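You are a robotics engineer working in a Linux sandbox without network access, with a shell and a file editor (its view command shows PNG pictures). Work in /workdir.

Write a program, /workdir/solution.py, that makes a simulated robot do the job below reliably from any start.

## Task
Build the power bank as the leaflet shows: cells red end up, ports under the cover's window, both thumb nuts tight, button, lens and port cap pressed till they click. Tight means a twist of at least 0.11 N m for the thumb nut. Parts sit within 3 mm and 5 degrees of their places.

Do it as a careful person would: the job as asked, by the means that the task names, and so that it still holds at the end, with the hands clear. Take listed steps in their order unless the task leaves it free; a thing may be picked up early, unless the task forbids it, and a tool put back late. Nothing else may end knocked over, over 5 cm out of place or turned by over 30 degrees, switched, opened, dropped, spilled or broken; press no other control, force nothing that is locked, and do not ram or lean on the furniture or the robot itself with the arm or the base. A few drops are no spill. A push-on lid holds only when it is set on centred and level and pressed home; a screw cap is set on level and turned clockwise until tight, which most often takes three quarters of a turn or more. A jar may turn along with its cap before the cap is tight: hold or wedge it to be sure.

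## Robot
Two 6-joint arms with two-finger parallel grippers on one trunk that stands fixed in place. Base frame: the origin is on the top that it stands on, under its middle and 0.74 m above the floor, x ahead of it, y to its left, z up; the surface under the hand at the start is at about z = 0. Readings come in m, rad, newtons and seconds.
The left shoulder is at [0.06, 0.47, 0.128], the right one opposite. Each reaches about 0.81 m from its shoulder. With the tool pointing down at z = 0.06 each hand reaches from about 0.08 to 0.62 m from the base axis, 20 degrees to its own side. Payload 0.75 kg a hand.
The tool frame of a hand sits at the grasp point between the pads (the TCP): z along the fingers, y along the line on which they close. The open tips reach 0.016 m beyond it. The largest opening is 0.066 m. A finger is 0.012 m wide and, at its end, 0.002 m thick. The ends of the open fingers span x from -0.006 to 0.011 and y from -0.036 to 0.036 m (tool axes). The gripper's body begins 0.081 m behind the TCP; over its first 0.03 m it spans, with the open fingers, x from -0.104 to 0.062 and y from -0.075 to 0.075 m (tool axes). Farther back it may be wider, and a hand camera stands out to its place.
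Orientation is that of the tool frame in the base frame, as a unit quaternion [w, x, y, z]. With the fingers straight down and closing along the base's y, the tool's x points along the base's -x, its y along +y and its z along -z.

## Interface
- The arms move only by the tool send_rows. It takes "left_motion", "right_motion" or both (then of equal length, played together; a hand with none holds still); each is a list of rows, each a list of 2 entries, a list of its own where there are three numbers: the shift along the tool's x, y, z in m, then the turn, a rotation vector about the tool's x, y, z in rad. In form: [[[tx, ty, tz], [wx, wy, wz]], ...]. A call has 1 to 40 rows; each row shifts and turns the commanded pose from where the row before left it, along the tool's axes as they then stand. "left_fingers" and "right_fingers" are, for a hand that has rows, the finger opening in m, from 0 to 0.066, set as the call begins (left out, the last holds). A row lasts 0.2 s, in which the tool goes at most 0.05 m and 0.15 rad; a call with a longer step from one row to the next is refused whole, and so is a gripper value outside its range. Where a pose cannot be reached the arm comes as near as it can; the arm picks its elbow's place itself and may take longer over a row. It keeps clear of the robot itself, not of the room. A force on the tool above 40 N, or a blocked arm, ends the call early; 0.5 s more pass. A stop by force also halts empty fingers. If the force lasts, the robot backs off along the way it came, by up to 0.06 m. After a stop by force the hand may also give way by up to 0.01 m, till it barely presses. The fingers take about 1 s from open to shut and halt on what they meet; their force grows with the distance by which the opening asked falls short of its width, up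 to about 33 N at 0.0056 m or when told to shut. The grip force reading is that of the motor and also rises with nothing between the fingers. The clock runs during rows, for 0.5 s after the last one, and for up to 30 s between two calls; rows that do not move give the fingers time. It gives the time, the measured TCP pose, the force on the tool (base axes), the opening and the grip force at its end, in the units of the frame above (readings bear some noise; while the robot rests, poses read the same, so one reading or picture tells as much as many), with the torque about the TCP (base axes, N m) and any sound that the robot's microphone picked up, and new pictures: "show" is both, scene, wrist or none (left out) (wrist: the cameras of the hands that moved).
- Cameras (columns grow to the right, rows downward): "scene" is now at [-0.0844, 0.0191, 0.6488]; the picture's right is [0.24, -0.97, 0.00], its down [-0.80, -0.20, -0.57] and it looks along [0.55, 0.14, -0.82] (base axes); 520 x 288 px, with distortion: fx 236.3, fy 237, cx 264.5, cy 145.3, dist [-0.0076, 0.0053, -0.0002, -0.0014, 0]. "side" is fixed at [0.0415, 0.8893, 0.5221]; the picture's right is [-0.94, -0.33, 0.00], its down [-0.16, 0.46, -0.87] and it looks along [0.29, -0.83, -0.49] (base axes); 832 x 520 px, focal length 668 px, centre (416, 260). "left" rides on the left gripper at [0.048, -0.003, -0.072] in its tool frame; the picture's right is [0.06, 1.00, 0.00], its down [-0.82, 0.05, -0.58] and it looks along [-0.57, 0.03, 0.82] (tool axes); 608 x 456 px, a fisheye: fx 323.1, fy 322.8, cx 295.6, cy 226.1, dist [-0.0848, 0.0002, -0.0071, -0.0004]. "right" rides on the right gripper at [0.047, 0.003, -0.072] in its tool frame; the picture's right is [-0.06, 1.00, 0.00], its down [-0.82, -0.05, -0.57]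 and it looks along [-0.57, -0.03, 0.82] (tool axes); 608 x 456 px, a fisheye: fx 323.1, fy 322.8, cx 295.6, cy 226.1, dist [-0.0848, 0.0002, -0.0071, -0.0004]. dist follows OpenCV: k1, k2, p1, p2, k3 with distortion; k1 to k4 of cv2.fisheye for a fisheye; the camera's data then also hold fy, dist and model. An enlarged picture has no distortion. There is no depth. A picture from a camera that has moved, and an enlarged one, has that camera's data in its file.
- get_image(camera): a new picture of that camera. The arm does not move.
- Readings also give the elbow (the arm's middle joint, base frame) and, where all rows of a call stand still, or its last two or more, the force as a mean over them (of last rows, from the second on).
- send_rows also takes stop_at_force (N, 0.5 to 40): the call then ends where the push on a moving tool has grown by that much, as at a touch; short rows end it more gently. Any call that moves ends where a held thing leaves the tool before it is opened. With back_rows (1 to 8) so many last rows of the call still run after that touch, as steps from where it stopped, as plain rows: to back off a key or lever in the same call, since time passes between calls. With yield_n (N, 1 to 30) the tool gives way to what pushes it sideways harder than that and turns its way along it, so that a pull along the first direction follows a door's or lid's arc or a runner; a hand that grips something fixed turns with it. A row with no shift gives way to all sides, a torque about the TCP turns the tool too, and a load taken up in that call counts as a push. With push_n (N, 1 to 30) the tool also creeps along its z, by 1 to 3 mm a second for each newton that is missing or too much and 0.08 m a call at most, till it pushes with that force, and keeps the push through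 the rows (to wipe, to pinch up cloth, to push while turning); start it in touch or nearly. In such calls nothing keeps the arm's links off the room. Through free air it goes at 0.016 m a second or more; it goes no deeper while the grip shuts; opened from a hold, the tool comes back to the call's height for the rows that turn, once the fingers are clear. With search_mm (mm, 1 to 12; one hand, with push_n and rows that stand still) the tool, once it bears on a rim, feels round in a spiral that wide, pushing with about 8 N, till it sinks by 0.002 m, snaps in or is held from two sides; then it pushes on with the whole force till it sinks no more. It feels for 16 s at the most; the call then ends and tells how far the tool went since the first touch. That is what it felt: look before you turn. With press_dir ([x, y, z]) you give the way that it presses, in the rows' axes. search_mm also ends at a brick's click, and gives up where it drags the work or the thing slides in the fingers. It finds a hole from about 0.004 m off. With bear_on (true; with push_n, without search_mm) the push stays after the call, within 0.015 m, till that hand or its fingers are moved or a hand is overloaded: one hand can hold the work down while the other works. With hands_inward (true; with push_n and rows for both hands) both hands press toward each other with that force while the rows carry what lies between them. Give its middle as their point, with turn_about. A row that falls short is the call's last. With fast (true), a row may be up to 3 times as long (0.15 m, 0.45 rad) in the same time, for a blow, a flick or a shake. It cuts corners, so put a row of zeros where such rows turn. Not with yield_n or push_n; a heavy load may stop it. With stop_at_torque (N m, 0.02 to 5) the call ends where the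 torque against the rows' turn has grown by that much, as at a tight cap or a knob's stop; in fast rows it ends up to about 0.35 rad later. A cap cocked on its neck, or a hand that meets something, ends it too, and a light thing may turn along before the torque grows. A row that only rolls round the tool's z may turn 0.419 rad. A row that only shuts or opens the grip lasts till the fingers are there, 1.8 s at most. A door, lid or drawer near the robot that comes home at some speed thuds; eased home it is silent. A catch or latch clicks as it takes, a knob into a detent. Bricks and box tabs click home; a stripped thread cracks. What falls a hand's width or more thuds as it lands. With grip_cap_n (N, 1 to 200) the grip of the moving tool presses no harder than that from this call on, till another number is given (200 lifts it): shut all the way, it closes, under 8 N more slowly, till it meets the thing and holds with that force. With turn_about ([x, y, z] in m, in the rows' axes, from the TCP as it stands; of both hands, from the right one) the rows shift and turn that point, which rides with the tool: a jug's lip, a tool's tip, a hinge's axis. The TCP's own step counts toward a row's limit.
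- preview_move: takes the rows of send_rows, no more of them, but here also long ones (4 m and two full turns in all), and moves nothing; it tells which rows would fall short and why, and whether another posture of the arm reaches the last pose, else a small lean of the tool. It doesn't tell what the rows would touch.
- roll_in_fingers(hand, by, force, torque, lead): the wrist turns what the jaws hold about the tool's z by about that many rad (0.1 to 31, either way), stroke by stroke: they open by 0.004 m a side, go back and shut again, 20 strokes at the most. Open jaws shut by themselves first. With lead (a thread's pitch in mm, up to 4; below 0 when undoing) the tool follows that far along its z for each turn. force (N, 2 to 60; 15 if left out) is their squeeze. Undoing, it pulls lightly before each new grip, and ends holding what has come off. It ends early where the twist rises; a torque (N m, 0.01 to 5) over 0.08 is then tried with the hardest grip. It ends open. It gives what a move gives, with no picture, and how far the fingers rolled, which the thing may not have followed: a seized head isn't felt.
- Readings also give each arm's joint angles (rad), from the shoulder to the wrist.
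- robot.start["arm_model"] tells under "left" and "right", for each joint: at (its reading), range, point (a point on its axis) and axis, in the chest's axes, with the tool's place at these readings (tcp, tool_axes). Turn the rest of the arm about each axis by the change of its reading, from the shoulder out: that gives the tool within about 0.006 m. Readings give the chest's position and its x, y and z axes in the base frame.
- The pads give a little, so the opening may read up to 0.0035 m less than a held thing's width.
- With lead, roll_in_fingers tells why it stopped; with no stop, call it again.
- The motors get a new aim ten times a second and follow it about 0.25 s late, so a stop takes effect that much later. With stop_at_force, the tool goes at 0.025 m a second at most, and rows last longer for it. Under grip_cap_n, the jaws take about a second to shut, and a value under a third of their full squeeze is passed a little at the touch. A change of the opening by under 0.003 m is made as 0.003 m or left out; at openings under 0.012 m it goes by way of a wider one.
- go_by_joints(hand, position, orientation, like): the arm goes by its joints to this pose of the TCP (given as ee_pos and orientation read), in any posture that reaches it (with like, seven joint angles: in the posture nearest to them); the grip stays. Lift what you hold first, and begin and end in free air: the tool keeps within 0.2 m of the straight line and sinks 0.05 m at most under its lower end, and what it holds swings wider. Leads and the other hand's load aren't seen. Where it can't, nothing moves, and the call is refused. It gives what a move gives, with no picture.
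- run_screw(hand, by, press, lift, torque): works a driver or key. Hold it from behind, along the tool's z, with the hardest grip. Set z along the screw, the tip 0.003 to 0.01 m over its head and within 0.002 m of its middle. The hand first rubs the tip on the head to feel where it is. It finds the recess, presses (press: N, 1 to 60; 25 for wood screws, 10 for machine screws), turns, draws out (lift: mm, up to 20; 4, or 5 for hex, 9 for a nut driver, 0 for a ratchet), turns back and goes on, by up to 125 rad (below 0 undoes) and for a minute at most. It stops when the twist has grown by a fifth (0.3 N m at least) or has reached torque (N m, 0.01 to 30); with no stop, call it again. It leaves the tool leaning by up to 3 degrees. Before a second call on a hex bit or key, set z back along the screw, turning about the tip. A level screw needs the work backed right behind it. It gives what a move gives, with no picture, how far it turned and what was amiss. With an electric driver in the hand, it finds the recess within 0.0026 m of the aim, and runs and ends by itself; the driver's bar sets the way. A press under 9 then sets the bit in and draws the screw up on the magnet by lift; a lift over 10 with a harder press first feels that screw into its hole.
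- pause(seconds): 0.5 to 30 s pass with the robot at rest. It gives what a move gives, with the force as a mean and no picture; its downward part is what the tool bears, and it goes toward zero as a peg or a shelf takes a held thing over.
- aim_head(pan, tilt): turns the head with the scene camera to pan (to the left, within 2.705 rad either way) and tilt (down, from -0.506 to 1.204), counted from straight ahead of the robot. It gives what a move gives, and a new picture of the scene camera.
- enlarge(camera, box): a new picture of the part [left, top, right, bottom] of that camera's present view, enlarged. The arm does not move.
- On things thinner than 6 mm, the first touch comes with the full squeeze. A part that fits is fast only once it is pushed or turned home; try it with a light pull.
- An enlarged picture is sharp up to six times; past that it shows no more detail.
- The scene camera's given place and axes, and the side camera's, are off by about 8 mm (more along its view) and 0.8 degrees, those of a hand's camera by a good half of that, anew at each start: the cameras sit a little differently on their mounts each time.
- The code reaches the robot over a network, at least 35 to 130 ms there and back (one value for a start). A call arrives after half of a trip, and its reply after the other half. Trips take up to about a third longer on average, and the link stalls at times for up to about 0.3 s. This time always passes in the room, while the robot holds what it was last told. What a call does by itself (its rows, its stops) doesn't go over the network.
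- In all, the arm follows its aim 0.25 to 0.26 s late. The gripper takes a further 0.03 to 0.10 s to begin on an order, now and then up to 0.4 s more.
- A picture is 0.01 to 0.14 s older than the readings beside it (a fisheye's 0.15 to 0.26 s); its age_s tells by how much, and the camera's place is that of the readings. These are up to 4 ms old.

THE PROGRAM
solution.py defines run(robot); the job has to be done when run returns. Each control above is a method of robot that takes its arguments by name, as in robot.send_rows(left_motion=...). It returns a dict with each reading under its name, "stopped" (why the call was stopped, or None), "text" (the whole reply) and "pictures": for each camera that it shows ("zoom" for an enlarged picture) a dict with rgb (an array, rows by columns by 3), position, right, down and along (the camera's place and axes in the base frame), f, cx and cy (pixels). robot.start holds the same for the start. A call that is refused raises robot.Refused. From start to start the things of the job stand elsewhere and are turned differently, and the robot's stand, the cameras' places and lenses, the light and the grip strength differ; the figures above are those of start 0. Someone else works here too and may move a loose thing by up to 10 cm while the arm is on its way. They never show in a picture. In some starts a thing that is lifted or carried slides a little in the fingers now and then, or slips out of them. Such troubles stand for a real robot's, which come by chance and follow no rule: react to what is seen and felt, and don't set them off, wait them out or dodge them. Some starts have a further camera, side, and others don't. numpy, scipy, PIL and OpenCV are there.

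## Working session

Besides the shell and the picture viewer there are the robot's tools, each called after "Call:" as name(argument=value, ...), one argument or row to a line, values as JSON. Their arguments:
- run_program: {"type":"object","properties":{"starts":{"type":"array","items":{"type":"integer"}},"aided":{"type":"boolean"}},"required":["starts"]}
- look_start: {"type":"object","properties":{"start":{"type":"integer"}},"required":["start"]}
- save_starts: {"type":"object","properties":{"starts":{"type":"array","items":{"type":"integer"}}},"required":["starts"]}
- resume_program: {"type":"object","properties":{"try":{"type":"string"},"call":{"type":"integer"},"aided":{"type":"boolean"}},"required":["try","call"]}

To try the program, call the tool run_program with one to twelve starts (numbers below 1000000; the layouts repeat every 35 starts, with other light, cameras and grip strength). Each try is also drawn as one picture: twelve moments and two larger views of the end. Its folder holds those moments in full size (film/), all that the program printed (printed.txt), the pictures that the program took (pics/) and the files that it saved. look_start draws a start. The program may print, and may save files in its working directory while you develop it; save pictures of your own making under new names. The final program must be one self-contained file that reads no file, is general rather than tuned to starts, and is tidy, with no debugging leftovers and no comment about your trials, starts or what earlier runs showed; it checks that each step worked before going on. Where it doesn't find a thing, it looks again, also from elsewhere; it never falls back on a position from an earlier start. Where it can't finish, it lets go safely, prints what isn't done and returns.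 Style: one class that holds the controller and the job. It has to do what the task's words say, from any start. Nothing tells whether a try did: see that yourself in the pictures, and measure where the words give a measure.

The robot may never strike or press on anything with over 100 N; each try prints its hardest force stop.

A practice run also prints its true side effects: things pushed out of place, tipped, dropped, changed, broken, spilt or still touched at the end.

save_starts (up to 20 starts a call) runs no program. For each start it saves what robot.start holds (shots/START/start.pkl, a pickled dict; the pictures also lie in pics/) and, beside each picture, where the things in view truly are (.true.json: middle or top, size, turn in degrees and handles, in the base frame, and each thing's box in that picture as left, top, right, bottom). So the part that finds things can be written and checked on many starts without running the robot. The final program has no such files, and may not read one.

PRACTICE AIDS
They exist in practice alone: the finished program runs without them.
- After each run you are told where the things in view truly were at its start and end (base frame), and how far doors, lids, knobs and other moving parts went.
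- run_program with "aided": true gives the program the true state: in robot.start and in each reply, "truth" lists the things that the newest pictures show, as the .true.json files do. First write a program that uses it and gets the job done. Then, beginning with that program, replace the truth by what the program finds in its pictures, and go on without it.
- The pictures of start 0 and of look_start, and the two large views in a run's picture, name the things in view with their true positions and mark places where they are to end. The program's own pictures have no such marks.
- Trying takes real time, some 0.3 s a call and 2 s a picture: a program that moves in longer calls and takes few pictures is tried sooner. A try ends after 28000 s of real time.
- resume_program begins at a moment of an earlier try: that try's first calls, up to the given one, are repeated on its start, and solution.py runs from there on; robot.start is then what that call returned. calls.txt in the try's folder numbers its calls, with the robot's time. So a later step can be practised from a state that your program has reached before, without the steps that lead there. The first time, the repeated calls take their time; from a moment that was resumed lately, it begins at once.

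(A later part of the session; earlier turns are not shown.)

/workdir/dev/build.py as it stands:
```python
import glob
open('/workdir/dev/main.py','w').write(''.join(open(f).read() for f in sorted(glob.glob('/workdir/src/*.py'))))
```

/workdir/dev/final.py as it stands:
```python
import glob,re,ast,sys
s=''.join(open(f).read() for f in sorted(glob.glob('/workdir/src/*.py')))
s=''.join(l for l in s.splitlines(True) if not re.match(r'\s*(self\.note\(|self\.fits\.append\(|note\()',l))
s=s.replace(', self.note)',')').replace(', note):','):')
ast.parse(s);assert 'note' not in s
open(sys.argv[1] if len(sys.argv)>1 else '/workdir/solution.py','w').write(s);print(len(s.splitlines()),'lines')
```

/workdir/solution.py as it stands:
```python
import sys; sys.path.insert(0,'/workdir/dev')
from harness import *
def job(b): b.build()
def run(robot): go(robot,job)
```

View /workdir/runs/068_start153/film.png

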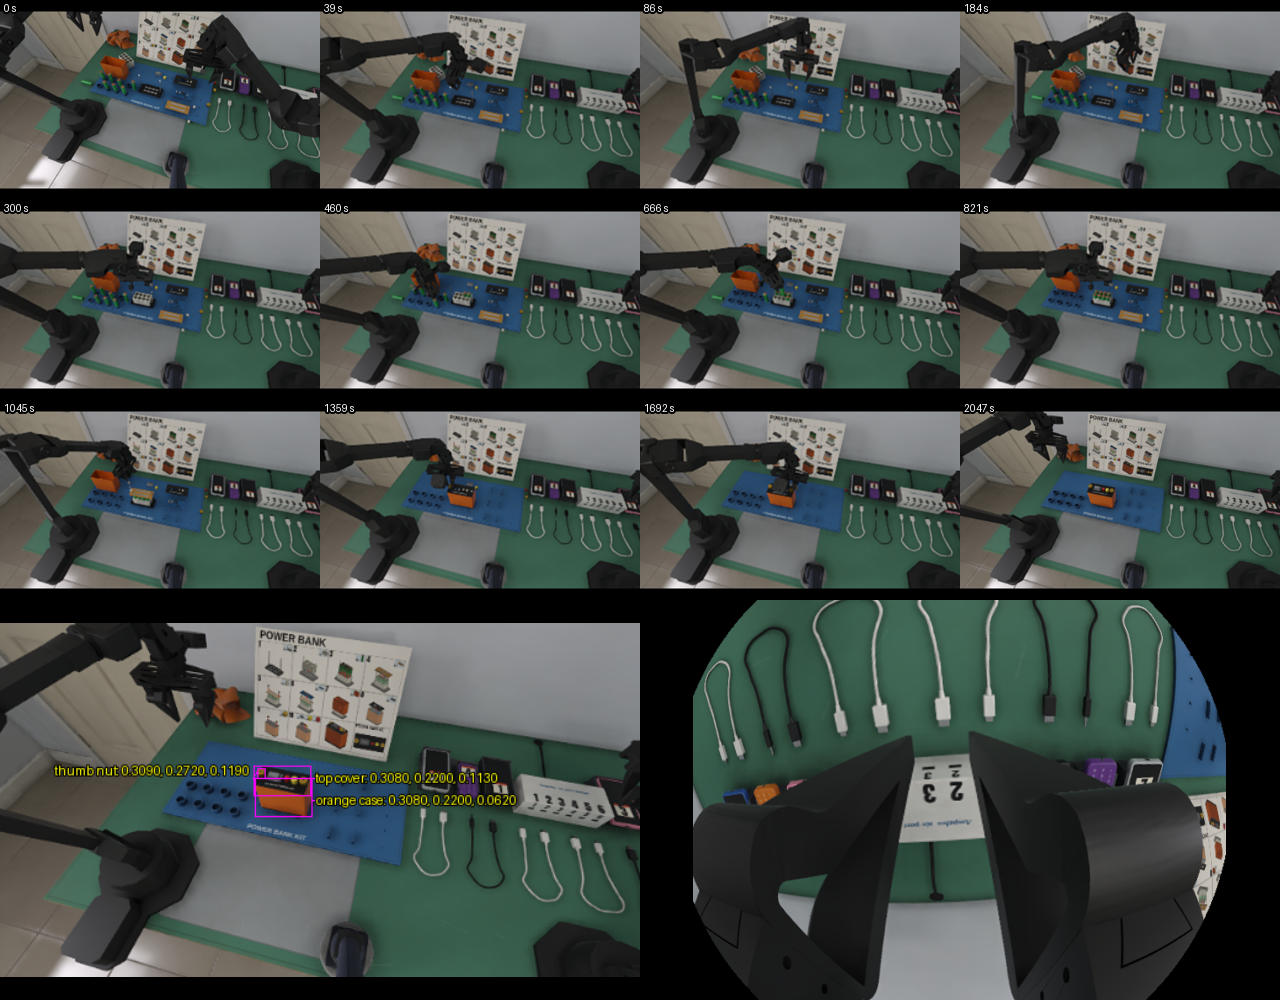

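```bash
cd /workdir; python3 dev/build.py; python3 dev/final.py; python3 dev/lint.py; wc -l solution.py; ls
```

```text
1838 lines
1838 solution.py
dev
pics
runs
shots
solution.py
src
start0
tmpTraceback (most recent call last):
  File "/workdir/dev/lint.py", line 2, in <module>
    s=open(sys.argv[1]).read();t=ast.parse(s)
           ~~~~~~~~^^^
IndexError: list index out of range
```

```bash
cd /workdir; sed -n 1,420p solution.py
```

```text
"""Builds the power bank of the leaflet with two soft arms and their hand cameras.

All places are in the frame of the kit's mat (z up, the long sides along y). The
head camera finds the mat roughly; each hand camera then calibrates its own arm
against the mat. Every part is found by its colour and measured by fitting its
edges, once where it lies and once more in the hand.
"""
from contextlib import suppress
from itertools import zip_longest
from types import SimpleNamespace

import cv2
import numpy as np
from scipy.spatial import KDTree
from scipy.spatial.transform import Rotation

MM = 0.001
DEG = np.pi / 180
UP = np.array([0.0, 0.0, 1.0])
AROUND = np.r_[np.eye(3), -np.eye(3)]

# ---------------------------------------------------------------- frames


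def frame(place=(0, 0, 0), turn=(0, 0, 0)):
    """A rigid transform from a place and a rotation vector."""
    pose = np.eye(4)
    pose[:3, :3] = cv2.Rodrigues(np.array(turn, float))[0]
    pose[:3, 3] = place
    return pose


def shifted(pose, x=0.0, y=0.0, z=0.0):
    return frame((x, y, z)) @ pose


def inverse(pose):
    out = np.eye(4)
    out[:3, :3] = pose[:3, :3].T
    out[:3, 3] = -out[:3, :3] @ pose[:3, 3]
    return out


def turn_of(pose):
    return Rotation.from_matrix(pose[:3, :3]).as_rotvec()


def yaw_of(pose):
    return np.arctan2(pose[1, 0] - pose[0, 1], pose[0, 0] + pose[1, 1])


def tilt_of(pose):
    return np.arccos(np.clip(pose[2, 2], -1, 1))


def gap(start, end):
    """The shift and the turn from one pose to another, in the axes they are given in."""
    return np.r_[end[:3, 3] - start[:3, 3], turn_of(end[:3, :3] @ start[:3, :3].T)]


def step(start, end):
    """The same in the axes of the first pose."""
    return gap(np.eye(4), inverse(start) @ end)


def between(start, end, part):
    shift, turn = np.split(gap(start, end) * part, 2)
    pose = frame(turn=turn) @ start
    pose[:3, 3] = start[:3, 3] + shift
    return pose


def carried(pose, points):
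    return np.asarray(points) @ pose[:3, :3].T + pose[:3, 3]


def slopes(function, values):
    """The pose that a function gives and its derivative by each of the values."""
    pose = function(values)
    columns = [gap(pose, function(values + 1e-6 * unit)) for unit in np.eye(len(values))]
    return pose, np.array(columns).T / 1e-6


def tool_pose(place, yaw, lean=0.0, tip=0.0):
    """Fingers down. At yaw 0 the camera is on the -x side; a lean lowers it."""
    return frame(place, (0, 0, yaw)) @ frame(turn=(0, np.pi - lean, 0)) @ frame(turn=(tip, 0, 0))


# ---------------------------------------------------------------- the arms

SHOULDER = np.array([0.06, 0.47, 0.1268])
UPPER_ARM = (0.05955, 0.0, 0.3)
FOREARM, HAND = 0.3, 0.1985
JOINT_LOW = np.array([-2.9, -1.7, 0.25, -2.8, 0.25, -2.95])
JOINT_HIGH = np.array([2.9, 1.15, 3.0, 2.8, 2.15, 2.95])
OPEN, LEAST_CHANGE = 0.066, 0.003         # of the fingers' opening
PAD = np.array([0.0025, 0.0, 0.011])      # where the fingers touch what they hold, in the tool frame
TIP = np.array([0.0025, 0.0, 0.0165])     # and the middle of their ends
FINGER_CORNERS = np.array([(x, y, z) for z, xs, ys in ((16.5, (-4.5, 9.5), (0, 2.8)), (-28, (-24, 25), (2.5, 22)),
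                                                       (-50, (-29, 30), (3.5, 27))) for x in xs for y in ys]) * MM
HAND_CORNERS = np.array([(x, y, z) for xs, ys, z in (((0.03, 0.064), 0.02, -0.068), ((-0.104, 0.062), 0.075, -0.081))
                         for x in xs for y in (ys, -ys)])


def forward(side, q):
    """The tool's pose in the robot's base frame at six joint angles. Side is 1 for left and -1 for right."""
    pose = frame(SHOULDER * (1, side, 1), (0, 0, -side * q[0])) @ frame(turn=(0, q[1], 0))
    pose = pose @ frame(UPPER_ARM, (0, q[2], 0)) @ frame((0, 0, FOREARM), (0, 0, -side * q[3]))
    return pose @ frame(turn=(0, q[4], 0)) @ frame((0, 0, HAND), (0, 0, -side * q[5]))


def joints_for(side, pose):
    """The reverse: the joint angles, with the elbow up."""
    wrist = pose[:3, 3] - HAND * pose[:3, 2] - SHOULDER * (1, side, 1)
    upper, kink = np.linalg.norm(UPPER_ARM), np.arctan2(UPPER_ARM[0], UPPER_ARM[2])
    bend = np.arccos(np.clip((wrist @ wrist - upper ** 2 - FOREARM ** 2) / (2 * upper * FOREARM), -1, 1))
    heading = np.arctan2(wrist[1], wrist[0])
    shoulder = (np.arctan2(np.hypot(wrist[0], wrist[1]), wrist[2]) - kink
                - np.arctan2(FOREARM * np.sin(bend), upper + FOREARM * np.cos(bend)))
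    forearm = frame(turn=(0, 0, heading)) @ frame(turn=(0, shoulder + bend + kink, 0))
    rest = forearm[:3, :3].T @ pose[:3, :3]
    return np.array([-side * heading, shoulder, bend + kink, -side * np.arctan2(rest[1, 2], rest[0, 2]),
                     np.arccos(np.clip(rest[2, 2], -1, 1)), -side * np.arctan2(rest[2, 1], -rest[2, 0])])


def friction_lag(side, q, way):
    """How far each joint stays behind its aim after moving the given way (-1, 0 or 1)."""
    radius = np.linalg.norm((forward(side, q)[:3, 3] - SHOULDER * (1, side, 1))[:2])
    width = np.array([0.003, 0.003 + 0.038 * radius, 0.008, 0.0025, 0.004, 0.0035])
    return way * width - (0, 0.052 * radius, 0.007, 0, 0, 0)


def finger_points(opening):
    """The corners of the two fingers, in the tool frame."""
    corners = FINGER_CORNERS + (0, opening / 2, 0)
    return corners, corners * (1, -1, 1)


def foot_clearance(side, q, opening):
    """How much farther the hand is from its arm's foot than the robot demands."""
    spheres = [(0, 0, 0.03), (0, opening / 2, -0.049), (0, -opening / 2, -0.049), (-0.007, 0, -0.114)]
    points = carried(forward(side, q), spheres)
    return (np.linalg.norm(points - (0.052, side * SHOULDER[1], 0.039), axis=1) - (0.126, 0.159, 0.159, 0.194)).min()


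def hand_distance(points, narrowest, widest):
    """How far points in the tool frame are from the hand, as its fingers go between two openings."""
    x, y, back = points[:, 0], np.abs(points[:, 1]), TIP[2] - points[:, 2]
    fingers = np.max([-back, 0.92 * (np.abs(x - PAD[0]) - 0.007 - np.minimum(0.42 * back, 0.023)),
                      narrowest / 2 - y, 0.92 * (y - widest / 2 - 0.0028 - 0.43 * back)], axis=0)
    camera = np.max([0.0845 - back, np.abs(x - 0.047) - 0.017, y - 0.02], axis=0)
    body = np.max([0.0975 - back, np.abs(x + 0.021) - 0.083, y - 0.075], axis=0)
    return np.min([fingers, camera, body], axis=0)


# ---------------------------------------------------------------- cameras


def make_view(picture, pose, hidden=()):
    """A picture with its lens and pose. Hidden holds corner sets, in the camera's frame, of what blocks it."""
    model = picture.get("model")
    view = SimpleNamespace(
        pose=pose, any_step=0.0, model=model, dist=picture.get("dist"), rgb=np.asarray(picture["rgb"], np.uint8),
        focal=np.array([picture["f"], picture.get("fy", picture["f"])]),
        centre=np.array([picture["cx"], picture["cy"]], float))
    view.smooth = cv2.GaussianBlur(view.rgb.astype(np.float32), (0, 0), 0.7)
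    view.clear = np.zeros(view.rgb.shape[:2], np.uint8)
    view.clear[3:-3, 3:-3] = 1
    if model == "fisheye":
        rows, columns = np.indices(view.clear.shape)
        view.clear[np.hypot(columns - view.centre[0], rows - view.centre[1]) > 0.92 * view.focal[0]] = 0
    for corners in hidden:
        hide(view, corners)
    return view


def hide(view, corners):
    """Masks out what lies behind the hull of these points of the camera's frame."""
    corners = corners[corners[:, 2] > 0.01]
    if len(corners) > 2:
        order = cv2.convexHull((corners[:, :2] / corners[:, 2:]).astype(np.float32), returnPoints=False)[:, 0]
        border = np.linspace(corners[order], corners[np.roll(order, -1)], 8, endpoint=False, axis=1).reshape(-1, 3)
        cv2.fillPoly(view.clear, [np.clip(pixels(view, border, np.eye(4)), -9999, 9999).astype(np.int32)], 0)


def conceal(views, points):
    for view in views:
        hide(view, carried(inverse(view.pose), points))


def given_pose(picture):
    pose = frame(picture["position"])
    axes = np.array([picture["right"], picture["down"], picture["along"]]).T
    pose[:3, :3] = Rotation.from_matrix(axes).as_matrix()
    return pose


def pixels(view, points, pose=None):
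    """Where points appear in a view."""
    local = carried(inverse(view.pose if pose is None else pose), points)
    if view.model == "fisheye":
        off_axis = np.maximum(np.hypot(local[..., 0], local[..., 1]), 1e-9)
        angle = np.minimum(np.arctan2(off_axis, local[..., 2]), 1.3)
        flat = local[..., :2] * (angle * np.polyval([*view.dist[::-1], 1], angle ** 2) / off_axis)[..., None]
    else:
        flat = local[..., :2] / np.maximum(local[..., 2:], 1e-3)
        if view.model == "radial":
            flat = flat * np.polyval([*view.dist[1::-1], 1], np.minimum((flat ** 2).sum(-1, keepdims=True), 4))
    return flat * view.focal + view.centre


def sample(image, spots, blend=cv2.INTER_LINEAR):
    grid = spots.reshape(len(spots), -1, 2).astype(np.float32)
    return cv2.remap(image, grid, None, blend).reshape(spots.shape[:-1] + image.shape[2:])


def in_sight(view, spots):
    return sample(view.clear, spots, cv2.INTER_NEAREST) > 0


# ---------------------------------------------------------------- edges
# An edge sample is a row of twelve: its place, its direction, the way to the inside,
# and the colour by which the inside exceeds the outside.

BRIGHT = np.array([0.33, 0.33, 0.33])
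REDDER = np.array([1.0, 0.0, 0.0])
WARM = np.array([0.7, 0.0, -0.7])
RED = np.array([0.7, -0.7, 0.0])
GREEN = np.array([0.0, 0.7, -0.7])
BLACK = np.array([0.0, -0.5, -0.8])


def edge_rows(places, directions, inward, colour):
    return np.hstack([np.broadcast_to(column, np.shape(places)) for column in (places, directions, inward, colour)])


def circle(radius, count=24, centre=(0, 0)):
    """A plan outline: points and their outward normals."""
    angles = (np.arange(count) + 0.5) * 2 * np.pi / count
    outward = np.c_[np.cos(angles), np.sin(angles), np.zeros(count)]
    return radius * outward + (*centre, 0), outward


def rectangle(half_x, half_y, spacing=3 * MM, centre=(0, 0), corner=1 * MM):
    points, normals = [], []
    for outward, reach, half in (((1, 0), half_x, half_y), ((0, 1), half_y, half_x),
                                 ((-1, 0), half_x, half_y), ((0, -1), half_y, half_x)):
        for along in np.linspace(corner - half, half - corner, max(2, int(2 * half / spacing))):
            points.append((outward[0] * reach - outward[1] * along, outward[1] * reach + outward[0] * along, 0))
            normals.append((*outward, 0))
    return np.array(points) + (*centre, 0), np.array(normals, float)


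def rim(outline, height, colour):
    """The edge samples of a level outline."""
    points, outward = outline
    return edge_rows(points + height * UP, np.cross(UP, outward), -outward, colour)


def silhouette(outline, bottom, top, colour, eye, fillet=0.0):
    """The upper and lower border of an upright prism with rounded edges, as the eye sees it."""
    points, outward = outline
    out, borders = ((eye - points) * outward).sum(1), []
    for height, way in ((top, 1), (bottom, -1)):
        over = way * (eye[2] - height)
        slant = np.arctan2(np.abs(out), abs(over))[:, None]
        edges = rim(outline, height, colour)
        edges[:, :3] += fillet * ((np.cos(slant) - 1) * outward + way * (np.sin(slant) - 1) * UP)
        edges[:, 6:9] -= way * UP
        borders.append(edges[(out > 0) != (over > 0)])
    return np.vstack(borders)


def flanks(radius, bottom, top, colour, eye, count=12, centre=(0, 0)):
    """The two sides of an upright cylinder, as the eye sees them."""
    toward = eye[:2] - centre
    distance = np.linalg.norm(toward)
    if distance < 1.5 * radius:
        return np.zeros((0, 12))
    angles = np.arctan2(toward[1], toward[0]) + np.arccos(radius / distance) * np.repeat((1, -1), count)
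    outward = np.c_[np.cos(angles), np.sin(angles), 0 * angles]
    heights = np.tile(np.linspace(bottom, top, count), 2)[:, None]
    return edge_rows(radius * outward + (*centre, 0) + heights * UP, UP, -outward, colour)


def cylinder(radius, bottom, top, colour, eye, fillet=0.0, centre=(0, 0)):
    count = int(np.clip((top - bottom) / (1.5 * MM), 3, 20))
    return np.vstack([silhouette(circle(radius, 32, centre), bottom, top, colour, eye, fillet),
                      flanks(radius, bottom + MM, top - MM, colour, eye, count, centre)])


def block(half_x, half_y, bottom, top, colour, eye, rounding=0.2 * MM):
    """The outline of an upright block with rounded corners, as the eye sees it."""
    edges = [silhouette(rectangle(half_x, half_y, corner=rounding + MM), bottom, top, colour, eye)]
    for corner in ((1, 1), (1, -1), (-1, 1), (-1, -1)):
        sides = flanks(rounding, bottom + MM, top - MM, colour, eye, int((top - bottom) / (3 * MM)),
                       (np.array([half_x, half_y]) - rounding) * corner)
        edges.append(sides[np.all(sides[:, 6:8] * corner < 0, axis=1)])
    return np.vstack(edges)


def clear_of(edges, eye, radius, bottom, top):
    """The samples that the eye sees neither before nor behind an upright cylinder."""
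    sight = (eye - edges[:, :3]) / np.linalg.norm(eye - edges[:, :3], axis=1, keepdims=True)
    line = edges[:, None, :3] + np.linspace(-0.02, 0.02, 41)[:, None] * sight[:, None]
    inside = (np.hypot(line[..., 0], line[..., 1]) < radius) & (line[..., 2] > bottom) & (line[..., 2] < top)
    return edges[~inside.any(axis=1)]


def past(edges, eye, half_x, half_y, height):
    """The samples that the eye sees neither before nor behind a level rectangle."""
    crossings = edges[:, :2] + (eye[:2] - edges[:, :2]) * (height - edges[:, 2:3]) / (eye[2] - edges[:, 2:3])
    return edges[np.any(np.abs(crossings) > (half_x, half_y), axis=1)]


def placed(pose, edges):
    """Edge samples, carried to a pose."""
    turn = pose[:3, :3].T
    return np.hstack([carried(pose, edges[:, :3]), edges[:, 3:6] @ turn, edges[:, 6:9] @ turn, edges[:, 9:]])


def edges_in(view, model, pose):
    """The model's samples that the view shows, with their pixels and their inward normals there."""
    camera = inverse(pose) @ view.pose
    edges = model(camera[:3, 3])
    spots = pixels(view, edges[:, :3], camera)
    seen = in_sight(view, spots) & ((edges[:, :3] - camera[:3, 3]) @ camera[:3, 2] > 0.02)
    edges, spots = edges[seen], spots[seen]
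    along = pixels(view, edges[:, :3] + 1e-4 * edges[:, 3:6], camera) - spots
    inward = pixels(view, edges[:, :3] + 1e-4 * edges[:, 6:9], camera) - spots
    normals = along[:, ::-1] * (1, -1) / (np.linalg.norm(along, axis=1, keepdims=True) + 1e-12)
    return edges, spots, normals * np.sign((normals * inward).sum(1, keepdims=True))


def nearest_steps(view, edges, spots, normals, reach):
    """For each sample, how far along its normal the picture has its colour step, and whether it has one."""
    offsets = np.arange(-np.ceil(reach) - 1.5, np.ceil(reach) + 1.6, 0.5)
    lines = spots[:, None] + offsets[:, None] * normals[:, None]
    profile = sample(view.smooth, lines)
    change, offsets = profile[:, 4:] - profile[:, :-4], offsets[2:-2]
    rise = np.maximum((change * edges[:, None, 9:]).sum(2), view.any_step * np.linalg.norm(change, axis=2))
    weighted = np.sqrt(np.maximum(rise, 0)) * np.exp(-0.3 * (offsets / reach) ** 2)
    peak = (rise[:, 1:-1] >= rise[:, :-2]) & (rise[:, 1:-1] >= rise[:, 2:])
    best = np.argmax(weighted[:, 1:-1] * peak, axis=1) + 1
    each = np.arange(len(edges))
    before, top, after = rise[each, best - 1], rise[each, best], rise[each, best + 1]
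    found = peak[each, best - 1] & (top > 5)
    return offsets[best] + 0.25 * (before - after) / np.minimum(before - 2 * top + after, -1e-6), found


def edge_misses(views, model, pose, pixel_reach, reach):
    """For the samples that have an edge within reach: how each moves with the pose, its miss and
    the reach, in pixels. Also gives the number of samples in sight."""
    found_rows, total = [np.zeros((0, 8))], 0
    for view in views:
        edges, spots, normals = edges_in(view, model, pose)
        if len(edges):
            camera = inverse(pose) @ view.pose
            distance = np.median(np.linalg.norm(edges[:, :3] - camera[:3, 3], axis=1))
            width = pixel_reach + reach * view.focal[0] / distance
            miss, found = nearest_steps(view, edges, spots, normals, width)
            moved = pixels(view, edges[:, None, :3] + 1e-5 * np.eye(3), camera) - spots[:, None]
            slope = (moved * normals[:, None]).sum(2) / 1e-5
            found_rows.append(np.c_[slope, np.cross(edges[:, :3], slope), miss, np.full(len(miss), width)][found])
            total += len(edges)
    rows = np.vstack(found_rows)
    return rows[:, :6], rows[:, 6], rows[:, 7], total


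def fit(views, model, pose, spread, reach):
    """Fits a model's pose to the views, from a pose that is off by about spread (six, in the mat's axes).

    Reach is how far off the edges may be at first. Gives the pose, the information that the pictures
    hold about it, the share of the model's samples that have an edge, and their lead over the others.
    """
    axes = np.kron(np.eye(2), pose[:3, :3])
    first, prior = pose, axes.T @ np.diag(np.asarray(spread, float) ** -2) @ axes
    for narrowing in (1, 0.7, 0.45, 0.3, 0.15, 0.05, 0):
        rows, misses, widths, _ = edge_misses(views, model, pose, 1.5, 0.15 * MM + narrowing * reach)
        change, so_far = np.zeros(6), step(first, pose)
        for _ in range(4):
            weights = 1 / (1 + (4 * (misses - rows @ change) / widths) ** 2) / (0.3 * widths) ** 2
            information = rows.T @ (rows * weights[:, None])
            change = np.linalg.solve(information + prior, rows.T @ (weights * misses) - prior @ so_far)
        pose = pose @ frame(change[:3], change[3:])
    _, misses, widths, total = edge_misses(views, model, pose, 1.0, 0.5 * MM)
    hits = (np.abs(misses) < 0.6 * widths).sum()
    return SimpleNamespace(pose=pose, information=information, count=total,
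                           share=hits / max(total, 12), lead=2 * hits - total)


def scan(view, model, poses, reach, count=4):
    """Slides each pose over the table by up to reach and gives the poses whose edges match best."""
    distance = np.linalg.norm(poses[0][:3, 3] - view.pose[:3, 3])
    pitch = max(1.5 * distance / view.focal[0], reach / 18)
    blur = pitch * view.focal[0] / distance
    image = cv2.GaussianBlur(view.smooth, (0, 0), 0.7 * blur)
    axis = np.arange(-np.ceil(reach / pitch), np.ceil(reach / pitch) + 1) * pitch
    shifts = np.array([(x, y, 0) for x in axis for y in axis])
    ranked = []
    for pose in poses:
        edges, _, normals = edges_in(view, model, pose)
        thin = slice(None, None, 1 + len(edges) // 250)
        edges, normals = placed(pose, edges[thin]), normals[thin]
        if len(edges) < 6:
            continue
        spots = pixels(view, edges[:, None, :3] + shifts)
        across = 1.2 * blur * normals[:, None]
        rise = ((sample(image, spots + across) - sample(image, spots - across)) * edges[:, None, 9:]).sum(2)
        score = (np.tanh(rise / 25) * in_sight(view, spots)).mean(0).reshape(len(axis), -1).astype(np.float32)
        for index in np.flatnonzero(score == cv2.dilate(score, np.ones((5, 5)))):
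            ranked.append((score.flat[index], shifted(pose, *shifts[index])))
    return [pose for _, pose in sorted(ranked, key=lambda entry: -entry[0])[:count]]


def grid(low, high, grain, height=0.0):
    xs, ys = np.meshgrid(np.arange(low[0], high[0], grain), np.arange(low[1], high[1], grain), indexing="ij")
    return np.dstack([xs, ys, np.full_like(xs, height)])
```

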